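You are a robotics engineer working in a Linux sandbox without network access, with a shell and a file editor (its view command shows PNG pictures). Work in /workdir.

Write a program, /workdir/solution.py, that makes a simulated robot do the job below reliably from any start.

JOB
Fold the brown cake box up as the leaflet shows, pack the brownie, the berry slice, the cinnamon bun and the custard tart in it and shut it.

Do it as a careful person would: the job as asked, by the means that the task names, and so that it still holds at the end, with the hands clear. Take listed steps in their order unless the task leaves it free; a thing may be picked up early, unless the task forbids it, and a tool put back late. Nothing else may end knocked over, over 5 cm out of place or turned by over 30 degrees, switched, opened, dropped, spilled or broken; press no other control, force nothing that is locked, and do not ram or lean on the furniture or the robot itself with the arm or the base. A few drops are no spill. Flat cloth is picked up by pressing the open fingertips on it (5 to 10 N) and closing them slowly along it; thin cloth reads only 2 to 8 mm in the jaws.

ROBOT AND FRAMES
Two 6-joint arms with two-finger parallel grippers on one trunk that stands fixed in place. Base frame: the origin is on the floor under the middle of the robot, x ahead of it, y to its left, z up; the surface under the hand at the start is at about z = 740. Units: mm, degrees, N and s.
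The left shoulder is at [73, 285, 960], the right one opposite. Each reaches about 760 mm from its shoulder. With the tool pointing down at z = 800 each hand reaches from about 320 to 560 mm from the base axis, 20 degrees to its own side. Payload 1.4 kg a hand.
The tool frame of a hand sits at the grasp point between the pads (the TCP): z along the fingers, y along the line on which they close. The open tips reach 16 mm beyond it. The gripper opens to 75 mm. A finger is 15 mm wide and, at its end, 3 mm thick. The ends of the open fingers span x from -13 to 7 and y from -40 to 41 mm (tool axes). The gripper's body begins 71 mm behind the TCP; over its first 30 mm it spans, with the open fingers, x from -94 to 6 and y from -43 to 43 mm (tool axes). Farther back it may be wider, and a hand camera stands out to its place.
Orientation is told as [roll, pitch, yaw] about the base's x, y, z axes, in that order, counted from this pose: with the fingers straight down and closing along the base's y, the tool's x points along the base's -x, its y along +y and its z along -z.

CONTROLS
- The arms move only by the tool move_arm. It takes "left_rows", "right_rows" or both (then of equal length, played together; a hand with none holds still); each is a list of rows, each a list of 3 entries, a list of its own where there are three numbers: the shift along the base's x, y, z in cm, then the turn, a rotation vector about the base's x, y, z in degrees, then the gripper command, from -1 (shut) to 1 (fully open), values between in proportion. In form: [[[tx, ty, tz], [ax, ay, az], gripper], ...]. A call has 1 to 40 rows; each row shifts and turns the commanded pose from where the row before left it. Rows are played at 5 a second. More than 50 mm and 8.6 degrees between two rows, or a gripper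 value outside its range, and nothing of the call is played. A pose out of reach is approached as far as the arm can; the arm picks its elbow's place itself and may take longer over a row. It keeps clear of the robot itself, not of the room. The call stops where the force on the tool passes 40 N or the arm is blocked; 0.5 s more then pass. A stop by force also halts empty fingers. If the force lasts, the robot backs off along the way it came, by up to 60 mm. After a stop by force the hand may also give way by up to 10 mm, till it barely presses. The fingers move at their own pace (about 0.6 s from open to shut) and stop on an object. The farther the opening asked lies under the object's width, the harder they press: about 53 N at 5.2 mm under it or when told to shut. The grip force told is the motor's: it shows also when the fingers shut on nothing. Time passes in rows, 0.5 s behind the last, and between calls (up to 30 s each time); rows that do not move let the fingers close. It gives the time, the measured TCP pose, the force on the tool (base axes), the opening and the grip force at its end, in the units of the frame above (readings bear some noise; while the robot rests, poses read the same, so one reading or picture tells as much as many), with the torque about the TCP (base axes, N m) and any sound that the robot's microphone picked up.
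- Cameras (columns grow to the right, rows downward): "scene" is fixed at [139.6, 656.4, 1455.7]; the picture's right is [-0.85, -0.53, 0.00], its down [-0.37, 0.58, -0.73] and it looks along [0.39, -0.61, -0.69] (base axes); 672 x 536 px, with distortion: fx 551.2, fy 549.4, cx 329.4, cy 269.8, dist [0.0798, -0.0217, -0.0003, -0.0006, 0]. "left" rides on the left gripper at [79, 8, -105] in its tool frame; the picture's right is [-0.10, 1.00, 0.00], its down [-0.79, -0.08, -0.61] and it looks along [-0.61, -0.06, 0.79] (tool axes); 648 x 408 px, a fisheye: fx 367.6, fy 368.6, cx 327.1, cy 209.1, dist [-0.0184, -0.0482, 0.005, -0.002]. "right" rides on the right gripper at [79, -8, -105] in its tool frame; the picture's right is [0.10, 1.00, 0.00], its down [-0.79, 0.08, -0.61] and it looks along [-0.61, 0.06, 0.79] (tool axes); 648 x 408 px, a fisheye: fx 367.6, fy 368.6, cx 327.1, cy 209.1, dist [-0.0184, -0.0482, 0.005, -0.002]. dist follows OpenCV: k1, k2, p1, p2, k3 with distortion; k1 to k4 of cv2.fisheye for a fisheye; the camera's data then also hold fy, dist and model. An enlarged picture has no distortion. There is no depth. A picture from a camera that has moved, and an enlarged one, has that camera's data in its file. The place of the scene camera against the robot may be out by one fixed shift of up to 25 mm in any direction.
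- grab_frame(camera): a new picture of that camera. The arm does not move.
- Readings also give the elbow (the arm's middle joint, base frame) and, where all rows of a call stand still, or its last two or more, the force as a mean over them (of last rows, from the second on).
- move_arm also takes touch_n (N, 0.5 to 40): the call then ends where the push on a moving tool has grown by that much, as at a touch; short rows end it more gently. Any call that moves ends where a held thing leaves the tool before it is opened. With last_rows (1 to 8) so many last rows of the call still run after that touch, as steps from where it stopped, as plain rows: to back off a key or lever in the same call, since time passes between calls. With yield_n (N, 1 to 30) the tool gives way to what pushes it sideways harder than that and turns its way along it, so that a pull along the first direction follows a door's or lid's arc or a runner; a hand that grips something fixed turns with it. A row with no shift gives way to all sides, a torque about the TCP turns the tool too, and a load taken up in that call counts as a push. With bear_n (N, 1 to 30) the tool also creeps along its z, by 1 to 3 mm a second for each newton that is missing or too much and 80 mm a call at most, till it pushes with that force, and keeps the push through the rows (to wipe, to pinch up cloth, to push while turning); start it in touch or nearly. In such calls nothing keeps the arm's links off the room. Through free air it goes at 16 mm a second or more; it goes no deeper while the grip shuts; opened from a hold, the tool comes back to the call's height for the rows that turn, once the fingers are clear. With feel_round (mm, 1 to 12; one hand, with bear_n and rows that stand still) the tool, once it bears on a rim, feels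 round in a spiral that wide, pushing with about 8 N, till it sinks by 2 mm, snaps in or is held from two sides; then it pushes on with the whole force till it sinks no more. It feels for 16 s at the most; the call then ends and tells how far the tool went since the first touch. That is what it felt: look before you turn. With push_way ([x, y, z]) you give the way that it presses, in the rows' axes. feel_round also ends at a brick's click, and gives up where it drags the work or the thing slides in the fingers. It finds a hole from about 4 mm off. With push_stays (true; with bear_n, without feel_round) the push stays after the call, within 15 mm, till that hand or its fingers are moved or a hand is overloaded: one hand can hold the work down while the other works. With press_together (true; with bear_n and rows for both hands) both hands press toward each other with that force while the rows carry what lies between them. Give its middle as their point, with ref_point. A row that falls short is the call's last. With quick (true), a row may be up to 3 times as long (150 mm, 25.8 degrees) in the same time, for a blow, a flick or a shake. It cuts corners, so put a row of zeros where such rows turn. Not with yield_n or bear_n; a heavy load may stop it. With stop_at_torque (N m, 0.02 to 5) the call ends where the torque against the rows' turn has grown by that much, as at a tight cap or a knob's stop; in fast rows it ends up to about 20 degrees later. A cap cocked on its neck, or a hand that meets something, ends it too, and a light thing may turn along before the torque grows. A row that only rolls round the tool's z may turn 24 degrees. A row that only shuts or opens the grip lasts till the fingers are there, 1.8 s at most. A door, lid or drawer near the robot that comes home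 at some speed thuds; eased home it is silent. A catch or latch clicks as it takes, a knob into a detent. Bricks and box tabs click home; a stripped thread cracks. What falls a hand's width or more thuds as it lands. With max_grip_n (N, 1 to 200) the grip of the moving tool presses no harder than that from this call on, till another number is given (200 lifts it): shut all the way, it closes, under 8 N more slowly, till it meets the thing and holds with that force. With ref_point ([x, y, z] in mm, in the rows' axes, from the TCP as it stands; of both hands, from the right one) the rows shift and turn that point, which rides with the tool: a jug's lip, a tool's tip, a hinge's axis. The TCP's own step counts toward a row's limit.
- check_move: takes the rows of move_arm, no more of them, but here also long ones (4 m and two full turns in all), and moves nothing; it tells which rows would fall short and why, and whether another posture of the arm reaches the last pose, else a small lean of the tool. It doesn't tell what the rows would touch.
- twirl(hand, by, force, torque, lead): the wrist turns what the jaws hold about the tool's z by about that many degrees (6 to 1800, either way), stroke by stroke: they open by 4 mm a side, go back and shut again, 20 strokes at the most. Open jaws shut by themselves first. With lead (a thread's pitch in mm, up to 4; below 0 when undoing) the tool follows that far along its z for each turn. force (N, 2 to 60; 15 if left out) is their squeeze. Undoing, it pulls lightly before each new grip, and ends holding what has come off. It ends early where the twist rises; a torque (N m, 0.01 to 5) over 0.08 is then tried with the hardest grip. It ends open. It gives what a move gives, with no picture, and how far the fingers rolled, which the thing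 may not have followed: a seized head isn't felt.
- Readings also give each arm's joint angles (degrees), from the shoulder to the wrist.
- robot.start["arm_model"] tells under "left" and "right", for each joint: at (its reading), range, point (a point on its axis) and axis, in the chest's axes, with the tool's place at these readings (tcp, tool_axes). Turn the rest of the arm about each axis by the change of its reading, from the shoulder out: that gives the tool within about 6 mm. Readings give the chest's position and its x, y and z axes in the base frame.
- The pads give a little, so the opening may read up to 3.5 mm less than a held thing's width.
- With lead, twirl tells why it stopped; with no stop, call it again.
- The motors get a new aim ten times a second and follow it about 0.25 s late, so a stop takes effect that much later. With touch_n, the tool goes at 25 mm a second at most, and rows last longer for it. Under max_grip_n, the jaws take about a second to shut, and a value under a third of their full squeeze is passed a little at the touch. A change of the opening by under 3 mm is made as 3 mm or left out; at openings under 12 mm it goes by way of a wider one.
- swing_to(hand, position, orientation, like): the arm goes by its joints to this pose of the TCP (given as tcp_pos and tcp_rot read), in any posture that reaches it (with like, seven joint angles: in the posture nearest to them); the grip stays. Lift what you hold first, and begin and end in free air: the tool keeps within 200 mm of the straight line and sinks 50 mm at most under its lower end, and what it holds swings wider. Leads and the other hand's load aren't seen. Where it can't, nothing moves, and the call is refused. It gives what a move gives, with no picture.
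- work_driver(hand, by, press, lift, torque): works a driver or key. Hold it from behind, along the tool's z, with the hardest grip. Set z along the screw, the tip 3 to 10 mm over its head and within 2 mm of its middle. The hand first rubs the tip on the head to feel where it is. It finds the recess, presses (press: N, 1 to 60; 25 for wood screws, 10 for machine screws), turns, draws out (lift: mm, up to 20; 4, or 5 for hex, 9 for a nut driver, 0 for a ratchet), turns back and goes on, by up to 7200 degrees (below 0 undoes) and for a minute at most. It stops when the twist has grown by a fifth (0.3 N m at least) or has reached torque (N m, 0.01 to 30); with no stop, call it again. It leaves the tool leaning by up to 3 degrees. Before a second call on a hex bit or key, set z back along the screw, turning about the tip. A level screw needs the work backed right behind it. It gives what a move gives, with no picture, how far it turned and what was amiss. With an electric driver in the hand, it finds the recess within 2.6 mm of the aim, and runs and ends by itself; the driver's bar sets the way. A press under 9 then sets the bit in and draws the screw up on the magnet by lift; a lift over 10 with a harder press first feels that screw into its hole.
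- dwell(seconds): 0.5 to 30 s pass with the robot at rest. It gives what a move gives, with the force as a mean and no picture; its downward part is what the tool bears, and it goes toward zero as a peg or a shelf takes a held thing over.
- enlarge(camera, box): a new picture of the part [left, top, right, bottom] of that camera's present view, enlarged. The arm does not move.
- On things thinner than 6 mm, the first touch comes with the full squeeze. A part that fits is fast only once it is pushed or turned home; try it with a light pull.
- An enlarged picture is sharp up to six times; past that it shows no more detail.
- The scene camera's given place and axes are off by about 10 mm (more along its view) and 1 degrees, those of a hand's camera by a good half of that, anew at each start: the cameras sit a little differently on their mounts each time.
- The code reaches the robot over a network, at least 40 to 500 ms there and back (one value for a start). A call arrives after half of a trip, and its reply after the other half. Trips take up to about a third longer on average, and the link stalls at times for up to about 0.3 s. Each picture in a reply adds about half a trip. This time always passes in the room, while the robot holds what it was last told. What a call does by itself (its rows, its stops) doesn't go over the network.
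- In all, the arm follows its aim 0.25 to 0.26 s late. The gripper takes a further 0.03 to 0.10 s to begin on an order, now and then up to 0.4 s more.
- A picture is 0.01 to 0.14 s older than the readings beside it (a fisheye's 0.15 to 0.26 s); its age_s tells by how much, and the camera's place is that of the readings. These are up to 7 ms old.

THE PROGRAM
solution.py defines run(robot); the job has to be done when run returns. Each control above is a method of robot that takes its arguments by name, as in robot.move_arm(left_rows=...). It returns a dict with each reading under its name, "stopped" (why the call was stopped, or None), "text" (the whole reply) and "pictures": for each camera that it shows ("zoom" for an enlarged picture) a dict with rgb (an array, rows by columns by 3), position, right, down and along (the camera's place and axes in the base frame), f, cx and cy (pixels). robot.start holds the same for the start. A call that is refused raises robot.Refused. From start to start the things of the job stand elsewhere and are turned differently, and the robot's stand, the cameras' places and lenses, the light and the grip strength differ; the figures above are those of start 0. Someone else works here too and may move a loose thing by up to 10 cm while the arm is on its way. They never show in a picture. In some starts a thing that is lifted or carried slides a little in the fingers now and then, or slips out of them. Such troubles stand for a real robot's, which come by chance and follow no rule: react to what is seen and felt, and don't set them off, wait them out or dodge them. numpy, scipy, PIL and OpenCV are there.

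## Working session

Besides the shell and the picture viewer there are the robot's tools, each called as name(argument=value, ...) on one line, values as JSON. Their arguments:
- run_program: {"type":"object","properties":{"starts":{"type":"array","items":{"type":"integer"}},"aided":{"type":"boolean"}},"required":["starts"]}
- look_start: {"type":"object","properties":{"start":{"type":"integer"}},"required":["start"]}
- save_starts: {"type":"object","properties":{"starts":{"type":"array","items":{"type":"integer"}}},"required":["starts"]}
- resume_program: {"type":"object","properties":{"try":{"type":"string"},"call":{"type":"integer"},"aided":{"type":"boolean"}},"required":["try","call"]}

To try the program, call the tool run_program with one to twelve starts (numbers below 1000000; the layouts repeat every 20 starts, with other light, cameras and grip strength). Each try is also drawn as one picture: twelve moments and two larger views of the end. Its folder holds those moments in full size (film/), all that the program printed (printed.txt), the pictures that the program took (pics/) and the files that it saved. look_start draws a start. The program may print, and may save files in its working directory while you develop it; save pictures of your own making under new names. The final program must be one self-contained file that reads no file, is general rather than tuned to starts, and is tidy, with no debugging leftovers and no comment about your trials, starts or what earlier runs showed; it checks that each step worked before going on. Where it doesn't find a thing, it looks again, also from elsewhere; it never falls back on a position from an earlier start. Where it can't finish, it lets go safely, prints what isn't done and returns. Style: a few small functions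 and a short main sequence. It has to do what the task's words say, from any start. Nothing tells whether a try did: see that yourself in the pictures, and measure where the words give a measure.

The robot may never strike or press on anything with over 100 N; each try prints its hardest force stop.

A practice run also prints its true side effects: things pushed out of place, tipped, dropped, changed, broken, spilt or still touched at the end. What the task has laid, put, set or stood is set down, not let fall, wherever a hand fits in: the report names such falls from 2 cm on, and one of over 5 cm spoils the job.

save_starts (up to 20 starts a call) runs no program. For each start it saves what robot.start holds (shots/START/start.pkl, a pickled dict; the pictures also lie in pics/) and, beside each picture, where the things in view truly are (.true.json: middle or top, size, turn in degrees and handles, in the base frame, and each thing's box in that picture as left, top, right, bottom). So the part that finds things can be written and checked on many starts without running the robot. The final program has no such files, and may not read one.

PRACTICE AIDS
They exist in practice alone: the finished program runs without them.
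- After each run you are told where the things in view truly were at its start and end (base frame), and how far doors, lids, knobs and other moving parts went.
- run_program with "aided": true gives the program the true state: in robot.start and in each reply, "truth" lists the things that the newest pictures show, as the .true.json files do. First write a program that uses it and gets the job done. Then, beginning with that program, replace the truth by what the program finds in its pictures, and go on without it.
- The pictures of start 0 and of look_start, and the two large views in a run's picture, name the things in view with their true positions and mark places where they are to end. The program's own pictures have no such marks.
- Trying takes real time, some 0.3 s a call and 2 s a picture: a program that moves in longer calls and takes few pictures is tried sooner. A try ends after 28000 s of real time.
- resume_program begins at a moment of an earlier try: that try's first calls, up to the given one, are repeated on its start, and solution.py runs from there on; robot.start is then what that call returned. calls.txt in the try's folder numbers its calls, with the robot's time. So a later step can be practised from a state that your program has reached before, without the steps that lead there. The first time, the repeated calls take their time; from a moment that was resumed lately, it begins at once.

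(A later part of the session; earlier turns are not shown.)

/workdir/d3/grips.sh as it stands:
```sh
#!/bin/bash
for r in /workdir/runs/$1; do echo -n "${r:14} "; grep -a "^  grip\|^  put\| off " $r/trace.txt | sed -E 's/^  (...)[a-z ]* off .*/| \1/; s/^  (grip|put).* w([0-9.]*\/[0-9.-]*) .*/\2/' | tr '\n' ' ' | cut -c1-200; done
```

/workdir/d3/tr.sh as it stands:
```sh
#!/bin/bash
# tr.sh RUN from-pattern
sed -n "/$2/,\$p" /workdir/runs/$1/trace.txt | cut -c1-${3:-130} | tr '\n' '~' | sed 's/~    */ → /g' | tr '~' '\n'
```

```bash
cd /workdir && d3/grips.sh '102_*' | head -80; cat d3/cakes.py
```

```text
102_start329 102_start330 | cin 49.2/1.2 49.0/2.2 | cus 46.6/3.2 46.6/3.5 | ber 52.1/2.2 52.3/2.3 | bro 47.5/2.4 47.5/2.1 
102_start331 | cin 49.1/1.1 48.9/2.0 | cus 47.7/1.7 47.7/1.5 | bro 46.2/2.2 46.2/2.1 | ber 40.7/2.2 40.7/2.3 
102_start332 | cin 49.0/1.7 49.0/1.7 | cus 46.4/2.1 46.4/2.7 | bro 47.5/1.4 47.5/1.3 | ber 39.1/2.5 39.1/2.8 
102_start333 | cus 46.4/3.8 46.4/3.6 | ber 53.0/1.9 53.0/2.1 | cin 46.8/2.8 46.8/2.6 | bro 46.4/2.6 46.4/2.4 
102_start334 | cin 45.5/3.7 45.5/3.9 | bro 47.2/2.3 47.2/2.3 | cus 46.5/3.1 46.5/3.4 | ber 50.5/3.5 50.5/3.2 
102_start335 | cus 46.1/3.1 46.1/3.9 | ber | ber 53.4/2.0 53.4/1.4 | cin 46.1/3.2 46.1/3.1 | bro 48.6/1.2 48.6/1.0 
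102_start336 | cus 45.1/3.4 45.5/4.2 | ber 51.1/2.9 51.1/2.7 | bro 46.6/2.6 46.2/1.9 | cin 47.4/1.9 47.4/2.1 


# ---------------------------------------------------------------- the cakes

CAKES = {'brownie': (52, 52), 'berry slice': (58, 46), 'cinnamon bun': (50,), 'custard tart': (54,)}
HUES = {'brownie': (0.57, 1), 'berry slice': (1, 99), 'cinnamon bun': (0.1, 0.57), 'custard tart': (0.1, 0.57)}
SLOTS = np.array([(-35, 36), (35, 36), (-35, -32), (35, -32)])
LEANS = (25, 30, 20, 35, 40, 44, 10, 0)
FOOT, CARRIED, GENTLY = TABLE + 7, TABLE + 63, 2


def cake_colours(view):
    """At the height of the cakes' tops: the redness; a hue that glare does not change, 0 for grey; and what may be card."""
    (pic, camera), grid = view, GRID + 24 * Z
    red, green, blue = np.moveaxis(top_view([view], grid), 2, 0)
    hue = np.nan_to_num((red - green) / np.maximum(red - blue, 0.01)) * (red**2 - green**2 > 0.105 * np.minimum(red, 1)**2)
    hue[(sample(pic['grey'], project(pic, apply(inv(camera), grid))) > 243) & (blue > 0.8 * red)] = 1.4  # icing, in glare
    return red, hue, (hue < 0.57) & (blue > 0.5 * red)


def cake_top(colours, name, near, box):
    """Where, about that point, the colours are those of a cake's top."""
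    (red, hue, card), (low, high), off = colours, HUES[name], np.linalg.norm(GRID - near, axis=2)
    top = (hue > low) & (hue <= high) & (off < 30 + 10 * len(CAKES[name])) & (red > 0.6 * np.median(red[off < 15]))
    return grown(grown(top & ~(card & (np.abs(apply(inv(box), near)[:2]).max() < 125)), 1), -2)


def find_cakes(view, box, likely):
    """For each cake that a picture shows well: how steeply it is seen, its name, and the frame under it with x along its longer side."""
    red, hue, card = colours = cake_colours(view)
    yellow = grown(cv2.blur(((hue > 0.1) & (hue < 0.37) & ~card).astype(float), (13, 13)) > 0.25, 3)
    for (name, (low, high)), where in zip(HUES.items(), (likely, likely, likely & ~yellow, likely & yellow)):
        share = cv2.blur(((hue > low) & (hue <= high) & ~card).astype(float), (13, 13)) * where
        for patch in sorted(patches(share > 0.6), key=lambda patch: -share[patch].max())[:3]:
            near = GRID[patch & (share > share[patch].max() - 0.02)].mean(0)
            top, steep = cake_top(colours, name, near, box), unit(view[1][:3, 3] - near - 24 * Z)[2]
            if steep > 0.7 and top.any() and np.isfinite(red[np.linalg.norm(GRID - near, axis=2) < 28]).all():
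                frame, half = frame_round(GRID[patches(top)[0]])
                if np.abs(np.sort(2 * half + 17 - 4 * len(CAKES[name])) - sorted(CAKES[name])).max() < 13:
                    yield steep, name, at_height(frame, FOOT) @ pose(R=rot(Z, 90 * (half[1] > half[0])))
                    break


def cake_shift(view, name, cake):
    """How far a cake lies from this frame, told by the outline of its top, of a round one by the far half; None if it is not about there."""
    (pic, camera), half = view, np.array(CAKES[name]) / 2
    sight, n = unit((cake - camera)[:3, 3] + 22 * Z), np.array([rot(Z, a) @ X for a in range(5, 360, 10)])
    n = n[(n @ cake[:3, :3].T @ sight > -0.24) | (len(half) > 1)]
    P = n * (half if len(half) == 1 else (half / np.abs(n[:, :2])).min(1, keepdims=True)) + (17 if name == 'cinnamon bun' else 21) * Z
    shifts = (GRID[:37, :37] - GRID[18, 18]).reshape(-1, 3) / 2
    inner, outer = (np.log(sample(pic['colour'], project(pic, apply(inv(camera), apply(cake, P + d * n) + shifts[:, None]))) + 10) for d in (-2.5, 2.5))
    score = np.minimum(np.abs(inner - outer).max(2) / 0.6 + 5 * np.ptp(inner - outer, axis=2), 1).mean(1) - (shifts @ sight / 80)**2
    if score.max() > np.clip(-1.35 * sight[2], 0.6, 0.85):
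        return shifts[score > score.max() - 0.04].mean(0)


def overlook_tracks(middle, box, angles):
    """Looks down past the fingertips at a point of the table."""
    out = unit([middle[0] - 60, middle[1] + 300, 0])
    for tilt, far, turn in product((0, 12, 24), (350, 300), (-90, 90, -60, 60, -30, 30, 0)):
        way = unit(np.tan(np.radians(tilt)) * out - Z)
        eye = tool_pose([*middle, TABLE + 25] - far * way, way, rot(Z, turn) @ -out)
        yield (tilt, far, turn), [[(eye @ pose(TIP, rot(Y, 26)) @ pose([-79, 0, 105]), 75)]]


def seek_cakes(rig):
    """Looks into the box and at the slate, and then round about, till it has seen all four cakes."""
    box, slate, found, rig.cakes = rig.belief.box()[:2, 3], rig.slate[:2, 3], [], {}
    likely = (np.linalg.norm(GRID[:, :, None, :2] - [box, slate], axis=3).min(2) < 230) & (GRID[..., 0] > rig.table_edge + 20)
    for middle in (box, slate, (box + slate) / 2, box - [40, 30], *(slate + way for way in ([0, -110], [110, 0], [-110, 0], [0, 110])), box + [60, -120]):
        tracks = partial(overlook_tracks, middle)
        room, key, _ = roomiest(choices(rig, 'right', tracks), other_arm(rig, 'right'))
        if room > 6:
            go_to(rig, 'right', tracks, key)
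            rig.look('right', spans=(0, 130) if middle is box else (0,))
            found += find_cakes(rig.view, rig.belief.box(), likely)
            rig.cakes = {name: frame for _, name, frame in sorted(found, key=lambda cake: cake[0])}
            noted_cakes([rig.view], None, rig.cakes)  # DEBUG
        if len(rig.cakes) == len(CAKES) and (middle is not box or not loose_cakes(rig)):
            rig.food = cake_solids(rig, CAKES)
            return
    raise Trouble('a cake is not found')


def cake_solids(rig, names):
    return [block([-27, -27, 0], [27, 27, 27], rig.cakes[name]) for name in names]


def slot_offsets(rig, name):
    """How far a cake lies from each of the four places in the box."""
    return np.abs(apply(inv(rig.belief.box()), rig.cakes[name][:3, 3])[:2] - SLOTS).max(1)


def loose_cakes(rig):
    return [name for name in CAKES if slot_offsets(rig, name).min() > 13]


def cake_grasp(lean):
    return back(tool_pose(16 * Z, rot(Y, -lean) @ -Z, -X), -8)


def slot_frame(box, slot):
    return box @ pose([*slot, CARD + 2], rot(Z, 90))


def put_tracks(slot, leans, box, angles):
    for lean in leans:
        put = slot_frame(box, slot)
        yield lean, [[(T @ cake_grasp(lean), 0) for T in (at_height(put, CARRIED), put)]]


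def packing_room(rig, box):
    return min(room_for(rig, 'right', [partial(put_tracks, slot, (25, 30) if slot[1] > 0 else (40,))], (), box) for slot in SLOTS)


def pack_tracks(name, cake, slot, box, angles):
    """Takes a cake, carries it low and level, or else tipping it a little, and sets it down at that place in the box."""
    size, put = CAKES[name], slot_frame(box, slot)
    for tip, lean, turn in product((0, 12), LEANS, (0, 180, 90, 270) if len(size) > 1 else range(0, 360, 30)):
        take, grasps = cake @ pose(R=rot(Z, turn)), [cake_grasp(a) for a in np.linspace(lean - tip, lean, 9)]
        way, T = [(B @ grasp, 0) for B, grasp in zip(between(at_height(take, CARRIED), at_height(put, CARRIED), 9), grasps)], take @ grasps[0]
        yield (lean, turn, tip), ([(above(back(T, 60), 25), 75), (above(T, 35), 75), (T, 75)], way, [(put @ grasps[-1], 0)])


def reach_cake(rig, name, tracks, key):
    """Comes to a cake, with a last look from just over it. Gives the rest of the track."""
    cake, state = rig.cakes[name], (rig.belief.box(), rig.belief.angles())
    go_to(rig, 'right', partial(tracks, cake), key)
    follow(rig, 'right', dict(tracks(cake, *state))[key][0][1:2], step=15, wait=2)
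    pic, camera = rig.picture('right')
    shift, across = cake_shift((pic, camera(rig.belief.mean)), name, cake), rig.tool('right')[:3, 1]
    noted_cakes([(pic, camera(rig.belief.mean))], None, {name: cake}); print('  %s off' % name, None if shift is None else shift[:2] @ (cake[:3, :3] @ rot(Z, key[1]))[:2, :2], key)  # DEBUG
    if shift is None or np.linalg.norm(shift) > 22 or abs(shift @ across) > 13:
        raise Trouble(f'the {name} is not where it was')
    come, *rest = dict(tracks(pose((shift + shift @ across * across) / 2) @ cake, *state))[key]
    rig.settle('right', come[1][0], 1.2)
    follow(rig, 'right', come[2:], step=8)
    if rig.push('right')[2] < -8:
        raise Trouble('a finger has come down on something')
    rig.settle('right', come[2][0], 1.5)
    return rest


def hold_gently(rig):
    """Shuts the fingers softly on a cake. Gives the opening at which they stay, so that they cannot bite deeper."""
    rig.grip('right', 0, max_grip_n=GENTLY, wait=14)
    tell(rig, 'right', 'grip')  # DEBUG
    if rig.width('right') < 30:
        raise Trouble('the cake is not in the hand')
    return rig.width('right') - 0.3


def move_cake(rig, way, put):
    """Lifts the cake that lies between the fingers, carries it along these poses and sets it down."""
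    opening = hold_gently(rig)
    for poses, pace, within in ((way[:1], 10, np.inf), (way[1:], 25, 1.2), ([above(put, 9)], 8, 1.5)):
        if rig.last['right_gripper_force'] < 0.8:
            opening = hold_gently(rig)
        follow(rig, 'right', [(T, opening) for T in poses], step=pace, turn=5)
        rig.settle('right', poses[-1], within)
    rig.play({'right': [(above(rig.command['right'], -7), opening)]}, step=3)
    tell(rig, 'right', 'put')  # DEBUG
    rig.grip('right', opening + 13, wait=5)
    follow(rig, 'right', [(way[-1], opening + 13)], step=10)


def pack_cake(rig):
    """Packs the loose cake that is easiest to bring to the next free place."""
    loose, plans = loose_cakes(rig), []
    for name in [name for name in loose if slot_offsets(rig, name).min() < 45] or loose:
        free = np.all([slot_offsets(rig, other) > 54 for other in CAKES if other != name], axis=0)
        rig.food = cake_solids(rig, set(loose) - {name})
        for slot in SLOTS[free][:1]:
            room, key, _ = roomiest(choices(rig, 'right', partial(pack_tracks, name, rig.cakes[name], slot)), other_arm(rig, 'right'), 15)
            plans.append((room, name, key, slot))
    name, key, slot = needs_room(max(plans, key=lambda plan: plan[0], default=[-np.inf]))
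    on_slate = np.abs(apply(inv(rig.slate), rig.cakes[name][:3, 3])[:2]).max() < 95
    way, [(put, _)] = reach_cake(rig, name, lambda cake, *state: pack_tracks(name, cake, slot, *state), key)
    move_cake(rig, [T for T, _ in way], put if on_slate else above(put, 7))


def pack_cakes(rig):
    for _ in range(14):
        try:
            if 'right' in rig.busy or packing_room(rig, rig.belief.box()) < 0:
                shift_box(rig, (370, 80, -25), partial(packing_room, rig))
            seek_cakes(rig)
            if not loose_cakes(rig):
                in_box(); print('    seen:', *[apply(inv(rig.belief.box()), c[:3, 3])[:2].round() for c in rig.cakes.values()])  # DEBUG
                return
            pack_cake(rig)
        except Trouble as trouble:
            print(f'Another try to pack a cake: {trouble}.')
            let_go(rig)
    raise Trouble('could not pack the cakes')
```

```bash
cd /workdir && d3/tr.sh 102_start336 "mark f" | cut -c1-220 | head -80; ls runs/102_start329 | head -80
```

```text
== mark f call 476 1007s T[392 169 741 0.0 inner=95 rim=86 back=26 wing-=96 wing+=97 tuck=59]
  place room 14 [370.  80. -25.]
  ! 1019 ["right hand out of reach: row 9 (row 9: the arm would meet the robot's body; short by 13.0 mm and 0.0 degrees)"]
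  room 21 (25, 0, 0)
  custard tart off [-3.2 -4.9] (25, 0, 0)
  grip [ 215. -363.   20.] w45.1/3.4 F [-0.  0.  0.] T[370 87 741 -26.0 back=15 lid=44]
  put [-35.  39.  18.] w45.5/4.2 F [ 0.  1. -5.] T[370 87 741 -26.0 ]
  room 28 (25, 270, 0)
  berry slice off [3.1 0.3] (25, 270, 0)
  grip [ 159. -284.   20.] w51.1/2.9 F [ 1. -0. -0.] T[370 87 741 -26.0 ]
  put [35. 40. 20.] w51.1/2.7 F [ 1.  1. -1.] T[370 87 741 -26.0 ]
  room 24 (25, 90, 0)
  brownie off [-1.5 -4.5] (25, 90, 0)
  grip [  87. -337.   20.] w46.6/2.6 F [-0. -0. -1.] T[370 87 741 -26.0 ]
  put [-34. -28.  16.] w46.2/1.9 F [ 1.  1. -2.] T[370 87 741 -26.0 ]
  room 46 (25, 0, 0)
  cinnamon bun off [ 1.6 -6.1] (25, 0, 0)
  grip [ 147. -414.   22.] w47.4/1.9 F [0. 0. 0.] T[370 87 741 -26.0 ]
  put [ 36. -29.  17.] w47.4/2.1 F [ 1. -2. -2.] T[370 87 741 -26.0 ] → true: bro [-31 -32  13] 0 ber [39 38 13] 90 cin [ 38 -32  15] 77 cus [-32  39  13] 57 → seen: [37. 36.] [-32.  37.] [ 33. -33.] [-31. -33.]
== mark g call 1099 1659s T[370 87 741 -26.0 ]
  room 12 (0, 1, 35) (0, -1, 5) → | L83,30 1 R2,32 0: 40/51/59 | L-2,36 -7 R4,30 -5: 90/56/59 | L-2,37 -6 R4,29 -4: 90/78/59 | L2,38 -1 R4,29 -1: 90/78/59 → inner=99/94 back=90/90 lid=78/78 ear-+=85/90  → | L0,41 -2 R-13
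== mark h call 1129 1733s T[370 89 741 -27.0 back=88 ear-+=90 lid=94 tuck=85]
calls.txt
film
film.png
log.pkl
mark_a.pkl
mark_b.pkl
mark_c.pkl
pics
printed.txt
solution.py
trace.txt
v000_left.jpg
v003_left.jpg
v005_left.jpg
v007_left.jpg
v010_right.jpg
v011_right.jpg
v013_right.jpg
v016_left.jpg
v030_left.jpg
v032_left.jpg
v044_left.jpg
v046_left.jpg
v063_left.jpg
v065_left.jpg
v082_left.jpg
v084_left.jpg
v093_left.jpg
v095_left.jpg
v097_left.jpg
v099_left.jpg
v108_left.jpg
v110_left.jpg
v112_left.jpg
v114_left.jpg
v127_left.jpg
v129_left.jpg
v141_left.jpg
v143_left.jpg
v156_left.jpg
v158_left.jpg
v173_left.jpg
v175_left.jpg
v182_left.jpg
v184_left.jpg
v193_left.jpg
v195_left.jpg
v204_left.jpg
v206_left.jpg
v215_left.jpg
v217_left.jpg
v226_left.jpg
v228_left.jpg
v237_left.jpg
v239_left.jpg
v246_left.jpg
v248_left.jpg
v257_left.jpg
v259_left.jpg
v267_left.jpg
v269_left.jpg
v276_right.jpg
v278_right.jpg
v280_right.jpg
v314_left.jpg
v316_left.jpg
v317_left.jpg
v320_left.jpg
v322_left.jpg
v323_left.jpg
v326_left.jpg
v328_left.jpg
v329_left.jpg
v332_left.jpg
v334_left.jpg
v335_left.jpg
v338_left.jpg
v340_left.jpg
v341_left.jpg
v344_left.jpg
```

```bash
cd /workdir && cat d3/core.py; cat d3/rig.py
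```

```text
# ---------------------------------------------------------------- planning
# A track is a list of parts, a part a list of (pose, opening); the first part brings the hand to the card.
# A step offers its tracks as tracks(box, angles), each under a key.

ELBOW_ROOM = 35
PARK = {hand: ik(hand, pose([250, 560 * s, 960], rot(Z, 50 * s) @ DOWN)) for hand, s in SIDE.items()}


def tool_pose(tips, way, camera):
    """The tool with the middle of its fingertips at a point, pointing this way, its camera toward that side."""
    z = unit(way)
    x = unit(camera - np.dot(camera, z) * z)
    return pose(np.asarray(tips, float) - 16 * z, np.column_stack([x, np.cross(z, x), z]))


def back(T, by):
    return T @ pose(-by * Z)


def above(T, by):
    return pose(by * Z) @ T


def at_height(T, z):
    return above(T, z - T[2, 3])


def cards(box, angles, but=()):
    """The panels that stand off the table, as solids."""
    return [SHAPES[name][0] @ inv(box @ T) for name, T in folded(angles).items() if name not in but and apply(T, SHAPES[name][1])[:, 2].max() > 9]


def likely_cards(belief, box):
    """The card as solids, with the flaps that are not known at several angles."""
    spreads = {crease: belief.spread(crease)[0] for crease in belief.unsure() if belief.spread(crease)[0] > 9}
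    return [solid for k in ((-1.6, 0, 1.6) if spreads else (0,))
            for solid in cards(box, {crease: angle + k * spreads.get(crease, 0) for crease, angle in belief.angles().items()})]


def other_arm(rig, hand):
    """Balls on the other arm, where it holds something or else where it is parked."""
    hand = OTHER[hand]
    return balls(hand, rig.joints(hand) if hand in rig.busy else PARK[hand], rig.width(hand))


def spare(rig, b, card):
    """The room round an arm's balls, in mm; a mm from the card counts as 3."""
    palm = b[:-11][b[:-11, 3] > 12]
    return min(clearance(b[:-3], BODY + rig.leaflet + rig.food), 3 * clearance(b, card), gap(palm, b[-3:]), (palm[:, 2] - palm[:, 3]).min() - TABLE + 10)


def choices(rig, hand, tracks, moving=(), box=None):
    """(room, key, balls on the arm's way) for each track that the hand could take; a degree left to a joint counts as 3 mm."""
    box, angles = rig.belief.box() if box is None else box, rig.belief.angles()
    whole, still = likely_cards(rig.belief, box), cards(box, angles, moving)
    for key, track in tracks(box, angles):
        stops = [(T, width, still if i else whole) for i, part in enumerate(track) for T, width in part[:-1:max(1, len(part) // 4)] + part[-1:]]
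        joints = [rig.belief.joints(hand, T) for T, _, _ in stops]
        least = min(min(3 * margin(q), 2 * (q[2] - 30)) for q in joints)
        if least > 0:
            way = [balls(hand, q, width, T) for q, (T, width, _) in zip(joints, stops)]
            yield min(least, *(spare(rig, b, stop[2]) for b, stop in zip(way, stops))) - 9 * (key == rig.failed_key), key, np.vstack(way)


def first_best(plans, enough):
    """Of plans that begin with their room, the first with enough, or else that with the most."""
    best = (-np.inf, None, None)
    for plan in plans:
        best = max(best, plan, key=lambda plan: plan[0])
        if best[0] >= enough:
            break
    return best


def roomiest(options, arm, enough=30):
    return first_best(((min(least, gap(way, arm) - ELBOW_ROOM), key, way) for least, key, way in options), enough)


def roomiest_pair(lefts, rights, enough=25):
    """(room, the left hand's key, the right one's) for two hands that work at once."""
    lefts, rights = (sorted(options, key=lambda option: -min(option[0], enough)) for options in (lefts, rights))
    best = (-np.inf, None, None)
    for left, right in product(lefts, rights):
        if min(left[0], right[0], enough) > best[0]:
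            best = max(best, (min(left[0], right[0], gap(left[2], right[2]) - ELBOW_ROOM), left[1], right[1]), key=lambda plan: plan[0])
    return best


def standing_room(rig, box, angles):
    """The room that the box would have on the table at this place."""
    P = apply(box, edge_points(folded(angles), slice(None, None, 3))[0])
    walls = apply(box, [[-87, -45, 0], [-87, 45, 0], [0, 91, 0]])[:, 0].min() - rig.table_edge
    return min(clearance(np.c_[P, np.zeros(len(P))], BODY + rig.leaflet + rig.food), walls + 25)


def best_place(rig, usual, work, enough=25, turn=8):
    """A place for the box near the usual (x, y, yaw), with room for it and, by work(box), for the hands."""
    offsets = np.array(list(product(range(-3, 4), range(-3, 4), range(-3, 4) if turn else [0])))
    best, now, angles = (-np.inf, None), rig.belief.box(), rig.belief.angles()
    for offset in offsets[np.argsort((offsets**2).sum(1), kind='stable')]:
        x, y, yaw = usual + offset * [20, 25, turn]
        box = pose([x, y, now[2, 3]], rot(Z, yaw))
        least = min(standing_room(rig, B, angles) + more for B, more in zip(between(now, box, 3)[1:], (15, 0)))
        if least > best[0]:
            best = max(best, (min(least, work(box)), box), key=lambda b: b[0])
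        if best[0] > enough - 1.5 * (offset**2).sum():
            break
    print('  place room %.0f' % best[0], untwist(best[1])[[0, 1, 5]])  # DEBUG
    return needs_room(best)[0]


# ---------------------------------------------------------------- moving

def follow(rig, hand, part, force=None, **options):
    if not rig.play({hand: [(rig.aim(hand, T, force), width) for T, width in part]}, **options):
        raise Trouble(f'the {hand} hand ran into something')


def joint_path(corners):
    """Joint angles a row apart, from the first of these to the last."""
    return [q for a, b in zip(corners, corners[1:]) if np.abs(b - a).max() > 0.01
            for q in np.linspace(a, b, int(np.abs((b - a) / [4.5, 4.5, 5, 7, 7, 7]).max()) + 2)[1:]]


def travel(rig, hand, goal, width):
    """Swings the arm to these joint angles, raised as far as it takes to clear what is in the way."""
    start, card, arm = rig.joints(hand), likely_cards(rig.belief, rig.belief.box()), balls(OTHER[hand], rig.joints(OTHER[hand]), 75)

    def raised(first, second, bend):
        up = np.array([0, -1, bend, 1 - bend, 0, 0])
        return joint_path([start, *np.clip([start + first * up, goal + second * up], LOW + 3, HIGH - 3), goal])

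    def cost(path):
        return sum(max(0, 70 - min(spare(rig, b, card), gap(b, arm) - ELBOW_ROOM))**2 for b in (balls(hand, q, 75) for q in path)) + 300 * len(path)

    if np.abs(goal - start).max() > 1:
        path = min((raised(a, b, bend) for a in (0, 12, 28) for b in (0, 12, 28) for bend in (0, 0.6)), key=cost)
        rig.play({hand: [(fk(hand, q), width) for q in path]}, step=48, turn=8.4, max_grip_n=200)
        rig.command[hand] = rig.reading(hand)
        if np.abs(rig.joints(hand) - goal).max() > 12:
            raise Trouble(f'the {hand} arm did not get through')


def park(rig, hand):
    if hand not in rig.busy and np.abs(rig.joints(hand) - PARK[hand]).max() > 6:
        travel(rig, hand, PARK[hand], 75)


def choose(rig, hand, tracks, moving=()):
    return needs_room(roomiest(choices(rig, hand, tracks, moving), other_arm(rig, hand)))[0]


def needs_room(plan):
    if len(plan) != 2: said('  room %.0f' % plan[0], *[p for p in plan[1:] if isinstance(p, tuple)])  # DEBUG
    if plan[0] < -10:
        raise Trouble('there is no room to work')
    return plan[1:]


def go_to(rig, hand, tracks, key):
    park(rig, OTHER[hand])
    rig.last_key = key
    start, width = dict(tracks(rig.belief.box(), rig.belief.angles()))[key][0][0]
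    travel(rig, hand, rig.joints_for(hand, start), width)


def approach(rig, hand, tracks, key):
    """Goes to the start of a track and looks there. Gives the track as the box is then seen."""
    belief, before = rig.belief, rig.belief.box()
    go_to(rig, hand, tracks, key)
    if not rig.look(hand):
        raise Trouble(f'the {hand} hand does not see the box')
    if np.linalg.norm(untwist(inv(before) @ belief.box()) * [1, 1, 1, 0, 0, 2]) > 35:
        raise Trouble('the box has been moved')
    return dict(tracks(belief.box(), belief.angles()))[key]


def press(rig, hand, T, force, at=TIP, deepest=15):
    """Builds up this push, a mostly downward one, at that point of the tool, over the pose T and not far under it."""
    for _ in range(8):
        pressed, height = -rig.push(hand)[2], (rig.tool(hand) - T)[2, 3]
        if pressed > -force[2] - 4 or height < -deepest:
            break
        rig.go(hand, above(T, height), force=force * min(1, (pressed + 10) / -force[2]), at=at, step=8)


def withdraw(rig, hand):
    """Eases off, opens the hand and draws it back and up, or else up and away from the trunk."""
    T, opening = rig.reading(hand), min(75, rig.width(hand) + 27)
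    if np.abs(rig.joints(hand) - PARK[hand]).max() > 6:
        way = [(T, rig.opening[hand]), *[(T, opening)] * 3, (above(back(T, 50), 35), opening)]
        if not rig.play({hand: way}, step=15, max_grip_n=200):
            rig.play({hand: [(pose([15, 0, 80]) @ T, opening)]}, step=15)
    rig.busy.discard(hand)


def let_go(rig):
    rig.failed_key = rig.last_key
    for hand in SIDE:
        withdraw(rig, hand)
        rig.belief.loosen(hand, ARM_ERRORS / 4)


def between(A, B, count):
    """Poses from A to B, both lying flat."""
    turn = untwist(B @ inv(A))[5]
    return [pose(A[:3, 3] + f * (B - A)[:3, 3], rot(Z, f * turn) @ A[:3, :3]) for f in np.linspace(0, 1, count)]


class Stance:
    """A hand's way of working at a crease. In the crease's frame x points outward, away from the floor of the box.
    The fingers close along x, the camera lies toward c * y, and the hand leans toward the camera.
    Pad 1 is the outer one, pad -1 the inner one, 0 their middle."""

    def __init__(self, rig, hand, box, crease, offset, c, lean):
        _, at, axis, _ = PANELS[crease]
        self.rig, self.hand, self.crease, self.c, self.lean = rig, hand, crease, c, lean
        self.frame = box @ pose(np.array([*at, 0]) + offset * np.abs(axis), np.column_stack([np.cross(Z, axis), -axis, Z]))

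    def corner(self, pad, width):
        return np.array([np.interp(self.lean, [-5, 5], [-5, 6.5]), self.c * pad * width / 2, 16])

    def pose(self, x, z, width=0, tilt=0, pad=-1):
        """The tool's pose with that pad's tip at (x, z), the hand tilted inward."""
        R = rot(Y, -tilt) @ rot(X, -self.c * self.lean) @ np.column_stack([self.c * Y, self.c * X, -Z])
        return self.frame @ pose([x, 0, z] - R @ self.corner(pad, width), R)

    def part(self, keys):
        return [(self.pose(*key), key[2]) for key in keys]

    def stop(self, x, z, width=0, tilt=0, pad=-1, force=(0, 0), opening=None):
        aim = self.rig.aim(self.hand, self.pose(x, z, width, tilt, pad), self.frame[:3, [0, 2]] @ force, self.corner(pad, width))
        return aim, width if opening is None else opening

    def go(self, *stops, **options):
        if not self.rig.play({self.hand: stops}, **options):
            raise Trouble(f'the {self.hand} hand ran into something')

    def width(self):
        return self.rig.width(self.hand)

    def tip(self, pad=-1, more=0):
        return apply(inv(self.frame) @ self.rig.tool(self.hand), self.corner(pad, self.width() + more))[[0, 2]]

    def tilt(self):
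        return np.degrees(np.arcsin(self.c * self.rig.tool(self.hand)[2, 1]))

    def push(self):
        return self.rig.push(self.hand) @ self.frame[:3, [0, 2]]


def stances(rig, hand, crease, offsets, leans, parts):
    """The tracks that these parts, lists of (x, z, width, tilt), give in each stance."""
    def tracks(box, angles):
        for key in ((offset, c, lean) for lean in leans for offset in offsets for c in (-1, 1)):
            yield key, [Stance(rig, hand, box, crease, *key).part(keys) for keys in parts]
    return tracks


# ---------------------------------------------------------------- the robot

TIP = np.array([0, 0, 16.0])


class Trouble(Exception):
    """A step did not work."""


class Rig:
    """The robot, moved by where its hands truly are."""

    def __init__(self, robot):
        self.robot, self.last, self.belief = robot, robot.start, Belief()
        self.command = {hand: self.reading(hand) for hand in SIDE}
        self.opening = {hand: 75.0 for hand in SIDE}
        self.told = {hand: inv(self.reading(hand)) @ camera_pose(robot.start['pictures'][hand]) for hand in SIDE}
        self.mount, self.mount_fit, self.looked_from = dict(self.told), dict.fromkeys(SIDE, 0), dict(self.command)
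        self.leaflet, self.food, self.cakes, self.table_edge, self.slate, self.view = [], [], {}, 0, None, None
        self.busy, self.clicks, self.grip_key, self.grasp, self.last_key, self.failed_key = set(), 0, None, None, None, None
        for hand in SIDE:
            self.fit_mount(hand, prepare(robot.start['pictures'][hand], self.mount[hand], self.width(hand)))

    def fit_mount(self, hand, pic):
        """Takes a camera's place on its hand from the picture that shows the open fingers best."""
        if self.mount_fit[hand] < 0.8 and self.width(hand) > 50:
            fit, mount = camera_in_hand(pic, self.told[hand], self.width(hand))
            if fit > self.mount_fit[hand]:
                self.mount_fit[hand], self.mount[hand] = fit, mount

    def reading(self, hand):
        return pose(self.last[hand + '_tcp_pos'], Rotation.from_euler('xyz', self.last[hand + '_tcp_rot'], degrees=True).as_matrix() @ DOWN)

    def joints(self, hand):
        return np.delete(np.array(self.last[hand + '_joint angles'], float), 2)

    def width(self, hand):
        return min(75.0, self.last[hand + '_width'])

    def tool(self, hand):
        """Where the tool truly is."""
        return self.reading(hand) @ twist(self.belief.error(hand, self.joints(hand)) @ self.belief.mean)

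    def joints_for(self, hand, T):
        q = self.belief.joints(hand, T)
        if not np.isnan(q[0]):
            q = ik(hand, T @ inv(twist(self.belief.error(hand, q) @ self.belief.mean)))
        if np.isnan(q[0]):
            raise Trouble(f'the {hand} hand cannot reach {T[:3, 3].round()}')
        return in_range(q)

    def aim(self, hand, T, force=None, at=TIP):
        """The pose to command so that the soft arm comes to T, pushing with that force at that point of the tool."""
        q = self.joints_for(hand, T)
        return fk(hand, q if force is None else in_range(q + torques(hand, q, force, at) / STIFFNESS))

    def steps(self, hand, way, step, turn):
        """Divides a list of (commanded pose, opening) into rows' worth."""
        steps, last = [], self.command[hand]
        for T, opening in way:
            shift, spin = T[:3, 3] - last[:3, 3], untwist(T @ inv(last))[3:]
            n = int(max(np.linalg.norm(shift) / step, np.linalg.norm(spin) / turn)) + 1
            steps += [(pose(last[:3, 3] + shift * i / n, twist(np.r_[0, 0, 0, spin * i / n])[:3, :3] @ last[:3, :3]), opening) for i in range(1, n + 1)]
            last = T
        return steps

    def row(self, hand, T, opening):
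        shift, spin = T[:3, 3] - self.command[hand][:3, 3], untwist(T @ inv(self.command[hand]))[3:]
        self.command[hand], self.opening[hand] = T, opening
        return [(shift / 10).tolist(), spin.tolist(), float(np.clip(opening / 37.5 - 1, -1, 1))]

    def play(self, ways, step=40, turn=8, wait=0, **options):
        """Moves one hand or both along their ways; false if they did not get to the end."""
        while ways:
            steps = {hand: self.steps(hand, way, step, turn) for hand, way in ways.items()}
            count = max(map(len, steps.values())) + wait
            steps = {hand: s + s[-1:] * (count - len(s)) for hand, s in steps.items()}
            self.last = self.robot.move_arm(**{hand + '_rows': [self.row(hand, *s) for s in steps[hand][:40]] for hand in steps}, **options)
            note(self, ways)  # DEBUG
            text, played = self.last['text'], 40
            self.clicks += text.count('click')
            if short := re.search(r'out of reach\D*(\d+)', text):
                self.command.update({hand: self.reading(hand) if f'{hand} hand out of' in text else s[int(short[1]) - 1][0] for hand, s in steps.items()})
                return False
            if self.last['stopped']:
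                holding = {hand: [(self.command[hand], self.opening[hand])] for hand in self.busy - set(ways)}
                self.command = {hand: self.reading(hand) for hand in SIDE}
                if 'left the tool' not in text or not self.play(holding, step=15):
                    return False
                played = int(re.search(r'stopped in row (\d+)', text)[1]) - 1
            ways, wait = {hand: s[played:] for hand, s in steps.items() if s[played:]}, 0
        return True

    def go(self, hand, T, opening=None, force=None, at=TIP, **options):
        return self.play({hand: [(self.aim(hand, T, force, at), self.opening[hand] if opening is None else opening)]}, **options)

    def grip(self, hand, opening, **options):
        return self.play({hand: [(self.command[hand], opening)]}, **options)

    def settle(self, hand, T, within=0.8):
        """Takes up what the joints' friction leaves of a move through free air."""
        for _ in range(4):
            if np.linalg.norm(apply(self.tool(hand), TIP) - apply(T, TIP)) < within:
                break
            q = ik(hand, self.command[hand]) + self.joints_for(hand, T) - ik(hand, self.reading(hand))
            if np.isnan(q[0]) or not self.play({hand: [(fk(hand, in_range(q)), self.opening[hand])]}):
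                break

    def push(self, hand):
        return -np.array(self.last[hand + '_ft_force'])

    def picture(self, hand):
        """A new picture, and the function that gives its camera's true pose from the belief's mean."""
        self.last = {**self.last, **self.robot.grab_frame(camera=hand)}
        pic, other = prepare(self.last['pictures'][hand], self.mount[hand], self.width(hand)), OTHER[hand]
        self.fit_mount(hand, pic)
        read, error = camera_pose(pic) @ inv(self.told[hand]), self.belief.error(hand, self.joints(hand))
        keep = 0.9 * np.exp(-np.linalg.norm(untwist(inv(self.looked_from[hand]) @ read) / [150, 150, 150, 40, 40, 40]))
        self.belief.loosen((hand, 'slack'), SLACK * np.sqrt(1 - keep**2), keep)
        self.looked_from[hand] = read

        def camera(mean):
            return read @ twist(error @ mean) @ self.mount[hand]

        body = np.vstack([balls(other, self.joints(other), self.width(other)), CHEST])
        body[:, :3] = apply(inv(camera(self.belief.mean)), body[:, :3])
        hide_robot(pic, self.mount[hand], self.width(hand), body)
        return pic, camera

    def look(self, hand, shifted=3.0, spans=(0, 130)):
        """Brings the belief up to date with a picture of the box, which may have shifted. False if it is not found."""
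        pic, camera = self.picture(hand)
        self.belief.loosen('box', np.array([1, 1, 0, 0, 0, 0.4]) * shifted)
        for crease in ('back', 'lid') * int(self.belief.angles()['lid'] > 15):
            self.belief.loosen(crease, np.sqrt(np.maximum(0, 9 - self.belief.spread(crease)**2)))
        for span in spans:
            belief = deepcopy(self.belief)
            found = belief.update(pic, camera, span)
            noted(self, hand, pic, camera, belief, span)  # DEBUG
            if found:
                self.belief.mean, self.belief.cov = belief.mean, belief.cov
                break
        self.view = pic, camera(self.belief.mean)
        return found
```

```bash
cd /workdir && sed -n '476,500p' runs/102_start336/calls.txt | cut -c1-200; echo ...; awk 'NR>476 && NR<1100 {print $2, $3}' runs/102_start336/calls.txt | sed 's/[0-9.]*//g' | sort | uniq -c | sort -rn | head; sed -n '600,604p;800,804p;1000,1004p' runs/102_start336/calls.txt | cut -c1-200; cat d3/carry.py
```

```text
476 1006.8 s grab_frame
477 1012.0 s move_arm
478 1016.5 s move_arm
479 1019.1 s move_arm
480 1020.6 s move_arm
481 1023.9 s move_arm
482 1024.0 s grab_frame
483 1027.8 s move_arm
484 1027.9 s grab_frame
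485 1032.8 s move_arm
486 1034.8 s move_arm
487 1034.9 s grab_frame
488 1036.2 s move_arm
489 1037.0 s move_arm
490 1038.6 s move_arm
491 1039.5 s move_arm
492 1044.7 s move_arm
493 1046.5 s move_arm
494 1052.0 s move_arm
495 1052.8 s move_arm
496 1053.6 s move_arm
497 1055.6 s move_arm
498 1056.5 s move_arm
499 1057.7 s move_arm
500 1059.7 s move_arm
...
    623  s
600 1166.6 s move_arm
601 1167.5 s move_arm
602 1168.4 s move_arm
603 1169.2 s move_arm
604 1170.1 s move_arm
800 1342.1 s move_arm
801 1343.0 s move_arm
802 1343.9 s move_arm
803 1344.7 s move_arm
804 1345.6 s move_arm
1000 1517.8 s move_arm
1001 1518.7 s move_arm
1002 1519.6 s move_arm
1003 1520.4 s move_arm
1004 1521.3 s move_arm


# ---------------------------------------------------------------- shifting the box

HOME = (395, 190, 0)


def tipped(box, grasp, most):
    """The part in which a hand tips the box forward, over its front crease."""
    return [(above(box, min(2, a / 5)) @ hinge([0, -91.5, 0], X, a) @ grasp, 0) for a in np.linspace(0, most, 12 if most else 1)]


def carry_tracks(goal, tip, box, angles):
    for lean, s, v, c in product((20, 30, 10, 0) if tip else (0, 20, -20), (-1, 1), (-35,) if tip else (25, -25), (-1, 1)):
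        if angles['side', s] > 55:
            grasp = folded({('side', s): min(88, angles['side', s])})['side', s] @ tool_pose([s * 110, v, 1.5], rot(Z, s * lean) @ (-s * X), c * Y)
            yield (lean, s, v, c), ([(back(box @ grasp, 70), 60), (box @ grasp, 60)], [(B @ grasp, 0) for B in between(box, goal, 8)],
                                    tipped(goal, grasp, tip), [(goal @ grasp, 40), (back(goal @ grasp, 70), 40)])


def pinch(rig, hand, force=200):
    """Shuts a hand on card."""
    rig.grip(hand, 0, max_grip_n=force, wait=3 if force > 100 else 10)
    if rig.width(hand) < 1.2:
        raise Trouble(f'the {hand} hand missed the card')


def slide(rig, hand, goal):
    """Slides the box, which that hand holds, to a new place, or as near as the arm can. Gives the hand's pose in the box's frame."""
    belief, now = rig.belief, rig.belief.box()
    grasp, far = inv(now) @ rig.tool(hand), np.linalg.norm(untwist(inv(now) @ goal))
    if not rig.play({hand: [(rig.aim(hand, B @ grasp, -1.5 * Z), 0) for B in between(now, goal, 8)]}, step=15, turn=3, wait=1):
        got = rig.tool(hand) @ inv(grasp)
        goal = pose([*got[:2, 3], goal[2, 3]], rot(Z, untwist(got)[5]))
    belief.mean[belief.at['box']] = untwist(goal)
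    belief.loosen('box', np.array([1, 1, 0, 0, 0, 0.4]) * min(8, far / 4))
    if rig.last['stopped']:
        raise Trouble(f'the {hand} hand ran into something')
    return grasp


def carry(rig, goal, tip=0):
    """The left hand slides the box to a place by a side wall, and there tips it forward by that much."""
    tracks = partial(carry_tracks, goal, tip)
    come, *_, leave = approach(rig, 'left', tracks, choose(rig, 'left', tracks, PANELS))
    follow(rig, 'left', come, step=20)
    pinch(rig, 'left')
    grasp = slide(rig, 'left', goal)
    arc, leave = tipped(rig.belief.box(), grasp, tip), [(rig.belief.box() @ inv(goal) @ T, width) for T, width in leave]
    if tip:
        rig.belief.expect('front', 0.4 * tip, 10)
        follow(rig, 'left', arc + arc[::-1], step=15, turn=5)
    rig.grip('left', 40, wait=2)
    follow(rig, 'left', leave, step=20)


def room_for(rig, hand, steps, moving, box=None):
    """The room that a hand has for all of these steps' tracks."""
    arm = balls(OTHER[hand], PARK[OTHER[hand]], 0)
    return min(roomiest(choices(rig, hand, tracks, moving, box), arm)[0] for tracks in steps)


def drag_tracks(goal, box, angles):
    for turn in range(0, 360, 45):
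        grasp = tool_pose([0, 20, CARD], -Z, rot(Z, turn) @ X)
        yield (turn,), ([(above(box @ grasp, 110), 60), (box @ grasp, 60)], [(B @ grasp, 60) for B in between(box, goal, 8)], [(above(goal @ grasp, 80), 60)])


def drag(rig, goal):
    """The left hand presses on the floor of the box and slides it to a place."""
    tracks = partial(drag_tracks, goal)
    come, way, leave = approach(rig, 'left', tracks, choose(rig, 'left', tracks, PANELS))
    follow(rig, 'left', [(above(come[-1][0], 5), 60)], step=20)
    press(rig, 'left', come[-1][0], -16 * Z)
    rig.belief.mean[rig.belief.at['box']] = untwist(goal)
    rig.belief.loosen('box', [25, 25, 0, 0, 0, 6])
    for T, width in way[1:]:
        follow(rig, 'left', [(at_height(T, rig.tool('left')[2, 3]), width)], 6 * unit((T - way[0][0])[:3, 3]) - 16 * Z, step=10)
    follow(rig, 'left', leave, step=20)


def make_room(rig, steps, moving, usual=HOME):
    """Brings the box to where the left hand has room for these steps, unless it has that here."""
    belief, work = rig.belief, partial(room_for, rig, 'left', steps, moving)

    def worth(box):
        return min(work(box), standing_room(rig, box, belief.angles()) + 15, 115 - np.linalg.norm(box[:2, 3] - usual[:2]))

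    if worth(belief.box()) < 15:
        move, goal = carry, best_place(rig, usual, work)
        if room_for(rig, 'left', [partial(carry_tracks, goal, 0)], PANELS) < 5:
            move, goal = drag, best_place(rig, (*usual[:2], untwist(belief.box())[5]), work, turn=0)
        if worth(goal) > worth(belief.box()) + 4:
            move(rig, goal)
            inspect(rig)
```

```bash
cd /workdir && cat d3/tr.sh; ls runs/102_start336 | grep -v jpg; awk 'NR>476 && NR<1100 && $4!="move_arm" {printf "%s ", $1}' runs/102_start336/calls.txt; echo; grep -n "def note\b" -A25 d3/*.py | head -60
```

```text
#!/bin/bash
# tr.sh RUN from-pattern
sed -n "/$2/,\$p" /workdir/runs/$1/trace.txt | cut -c1-${3:-130} | tr '\n' '~' | sed 's/~    */ → /g' | tr '~' '\n'
calls.txt
film
film.png
log.pkl
mark_a.pkl
mark_b.pkl
mark_c.pkl
mark_d.pkl
mark_e.pkl
mark_f.pkl
mark_g.pkl
mark_h.pkl
pics
printed.txt
solution.py
trace.txt
482 484 487 503 505 508 1063 1065 1068 1081 1083 1086 1099 
d3/dbg.py:38:def note(rig, ways):
d3/dbg.py-39-    take(rig.last)
d3/dbg.py-40-    odd = [re.sub(r' \(the readings.*|; the commanded pose is now the measured one|, approached as far as the arm can| on the tool passed its limit| \((left|right) hand\)', '', l)[:130] for l in rig.last['text'].split('\n') if not l.startswith(('left_', 'right_', 'chest', 'clock', 'stops so')) and 'joints allow' not in l and 'left the tool' not in l]
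d3/dbg.py-41-    if odd: print('  ! %.0f' % rig.last['clock'], odd)
d3/dbg.py-42-    LOG.append({'r': {k: v for k, v in rig.last.items() if k != 'pictures'}, 'cmd': dict(rig.command)})
d3/dbg.py-43-def noted(rig, name, pic, camera, belief, span):
d3/dbg.py-44-    mean, (matched, sought) = belief.mean, belief.score
d3/dbg.py-45-    take(rig.last)
d3/dbg.py-46-    im = pic['rgb'].copy()
d3/dbg.py-47-    i, uv, n, outline = visible_edges(pic, rig.belief.places(mean, camera))
d3/dbg.py-48-    for p, o in zip(uv, outline): cv2.circle(im, tuple((p * 8).astype(int).tolist()), 8, (0, 255, 255) if o else (255, 0, 0), -1, cv2.LINE_AA, 3)
d3/dbg.py-49-    k = len(LOG); cv2.imwrite('v%03d_%s.jpg' % (k, name), im[:, :, ::-1])
d3/dbg.py-50-    LOG.append({'r': {k: v for k, v in rig.last.items() if k != 'pictures'}, 'pic': {k: v for k, v in pic.items() if k not in ('grey', 'brown', 'clear', 'colour')}, 'cam': name, 'mean': mean, 'prior': (rig.belief.mean.copy(), rig.belief.cov.copy()), 'clear': np.packbits(pic['clear']), 'span': span, 'score': belief.score, 'mount': dict(rig.mount), 'told': rig.told, 'true': dict(TRUE)})
d3/dbg.py-51-    if VERBOSE or sought > 40 and matched < 0.5 * sought and rig.slate is not None: print('  v%03d %s %d/%d' % (k, name, matched, sought), bstr(rig.belief, mean), tstr())
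d3/dbg.py-52-def noted_cakes(views, labels, cakes):
d3/dbg.py-53-    k = len(LOG); pic, cam = views[-1]
d3/dbg.py-54-    LOG.append({'r': LOG[-1]['r'], 'cakes': cakes, 'cmd': None, 'views': [({a: v for a, v in p.items() if a not in ('grey', 'brown', 'clear', 'colour')}, np.packbits(p['clear']), c) for p, c in views], 'true': dict(TRUE)})
d3/dbg.py-55-    im = pic['rgb'].copy()
d3/dbg.py-56-    for name, C in cakes.items():
d3/dbg.py-57-        s = CAKES[name]
d3/dbg.py-58-        P = np.array([[a * s[0] / 2, b * s[1] / 2, 22] for a, b in ((1, 1), (1, -1), (-1, -1), (-1, 1))]) if len(s) > 1 else np.array([[27 * np.cos(a), 27 * np.sin(a), 22] for a in np.arange(0, 6.3, 0.3)])
d3/dbg.py-59-        cv2.polylines(im, [(project(pic, apply(inv(cam) @ C, P)) * 8).astype(np.int32)], True, (0, 255, 255), 1, cv2.LINE_AA, 3)
d3/dbg.py-60-    cv2.imwrite('c%03d.jpg' % k, im[:, :, ::-1])
d3/dbg.py-61-def trace(rig, l, r):
d3/dbg.py-62-    TRACE.append('| L%d,%d %d R%d,%d %d: %.0f/%.0f/%.0f%s' % (*l.tip(1), l.push()[0], *r.tip(), r.push()[0], tang('back'), tang('lid'), tang('tuck'), ' TILT%s' % TRUE['box']['tilt'] if TRUE['box'].get('tilt') else ''))
d3/dbg.py-63-def snap(rig, *names):
```

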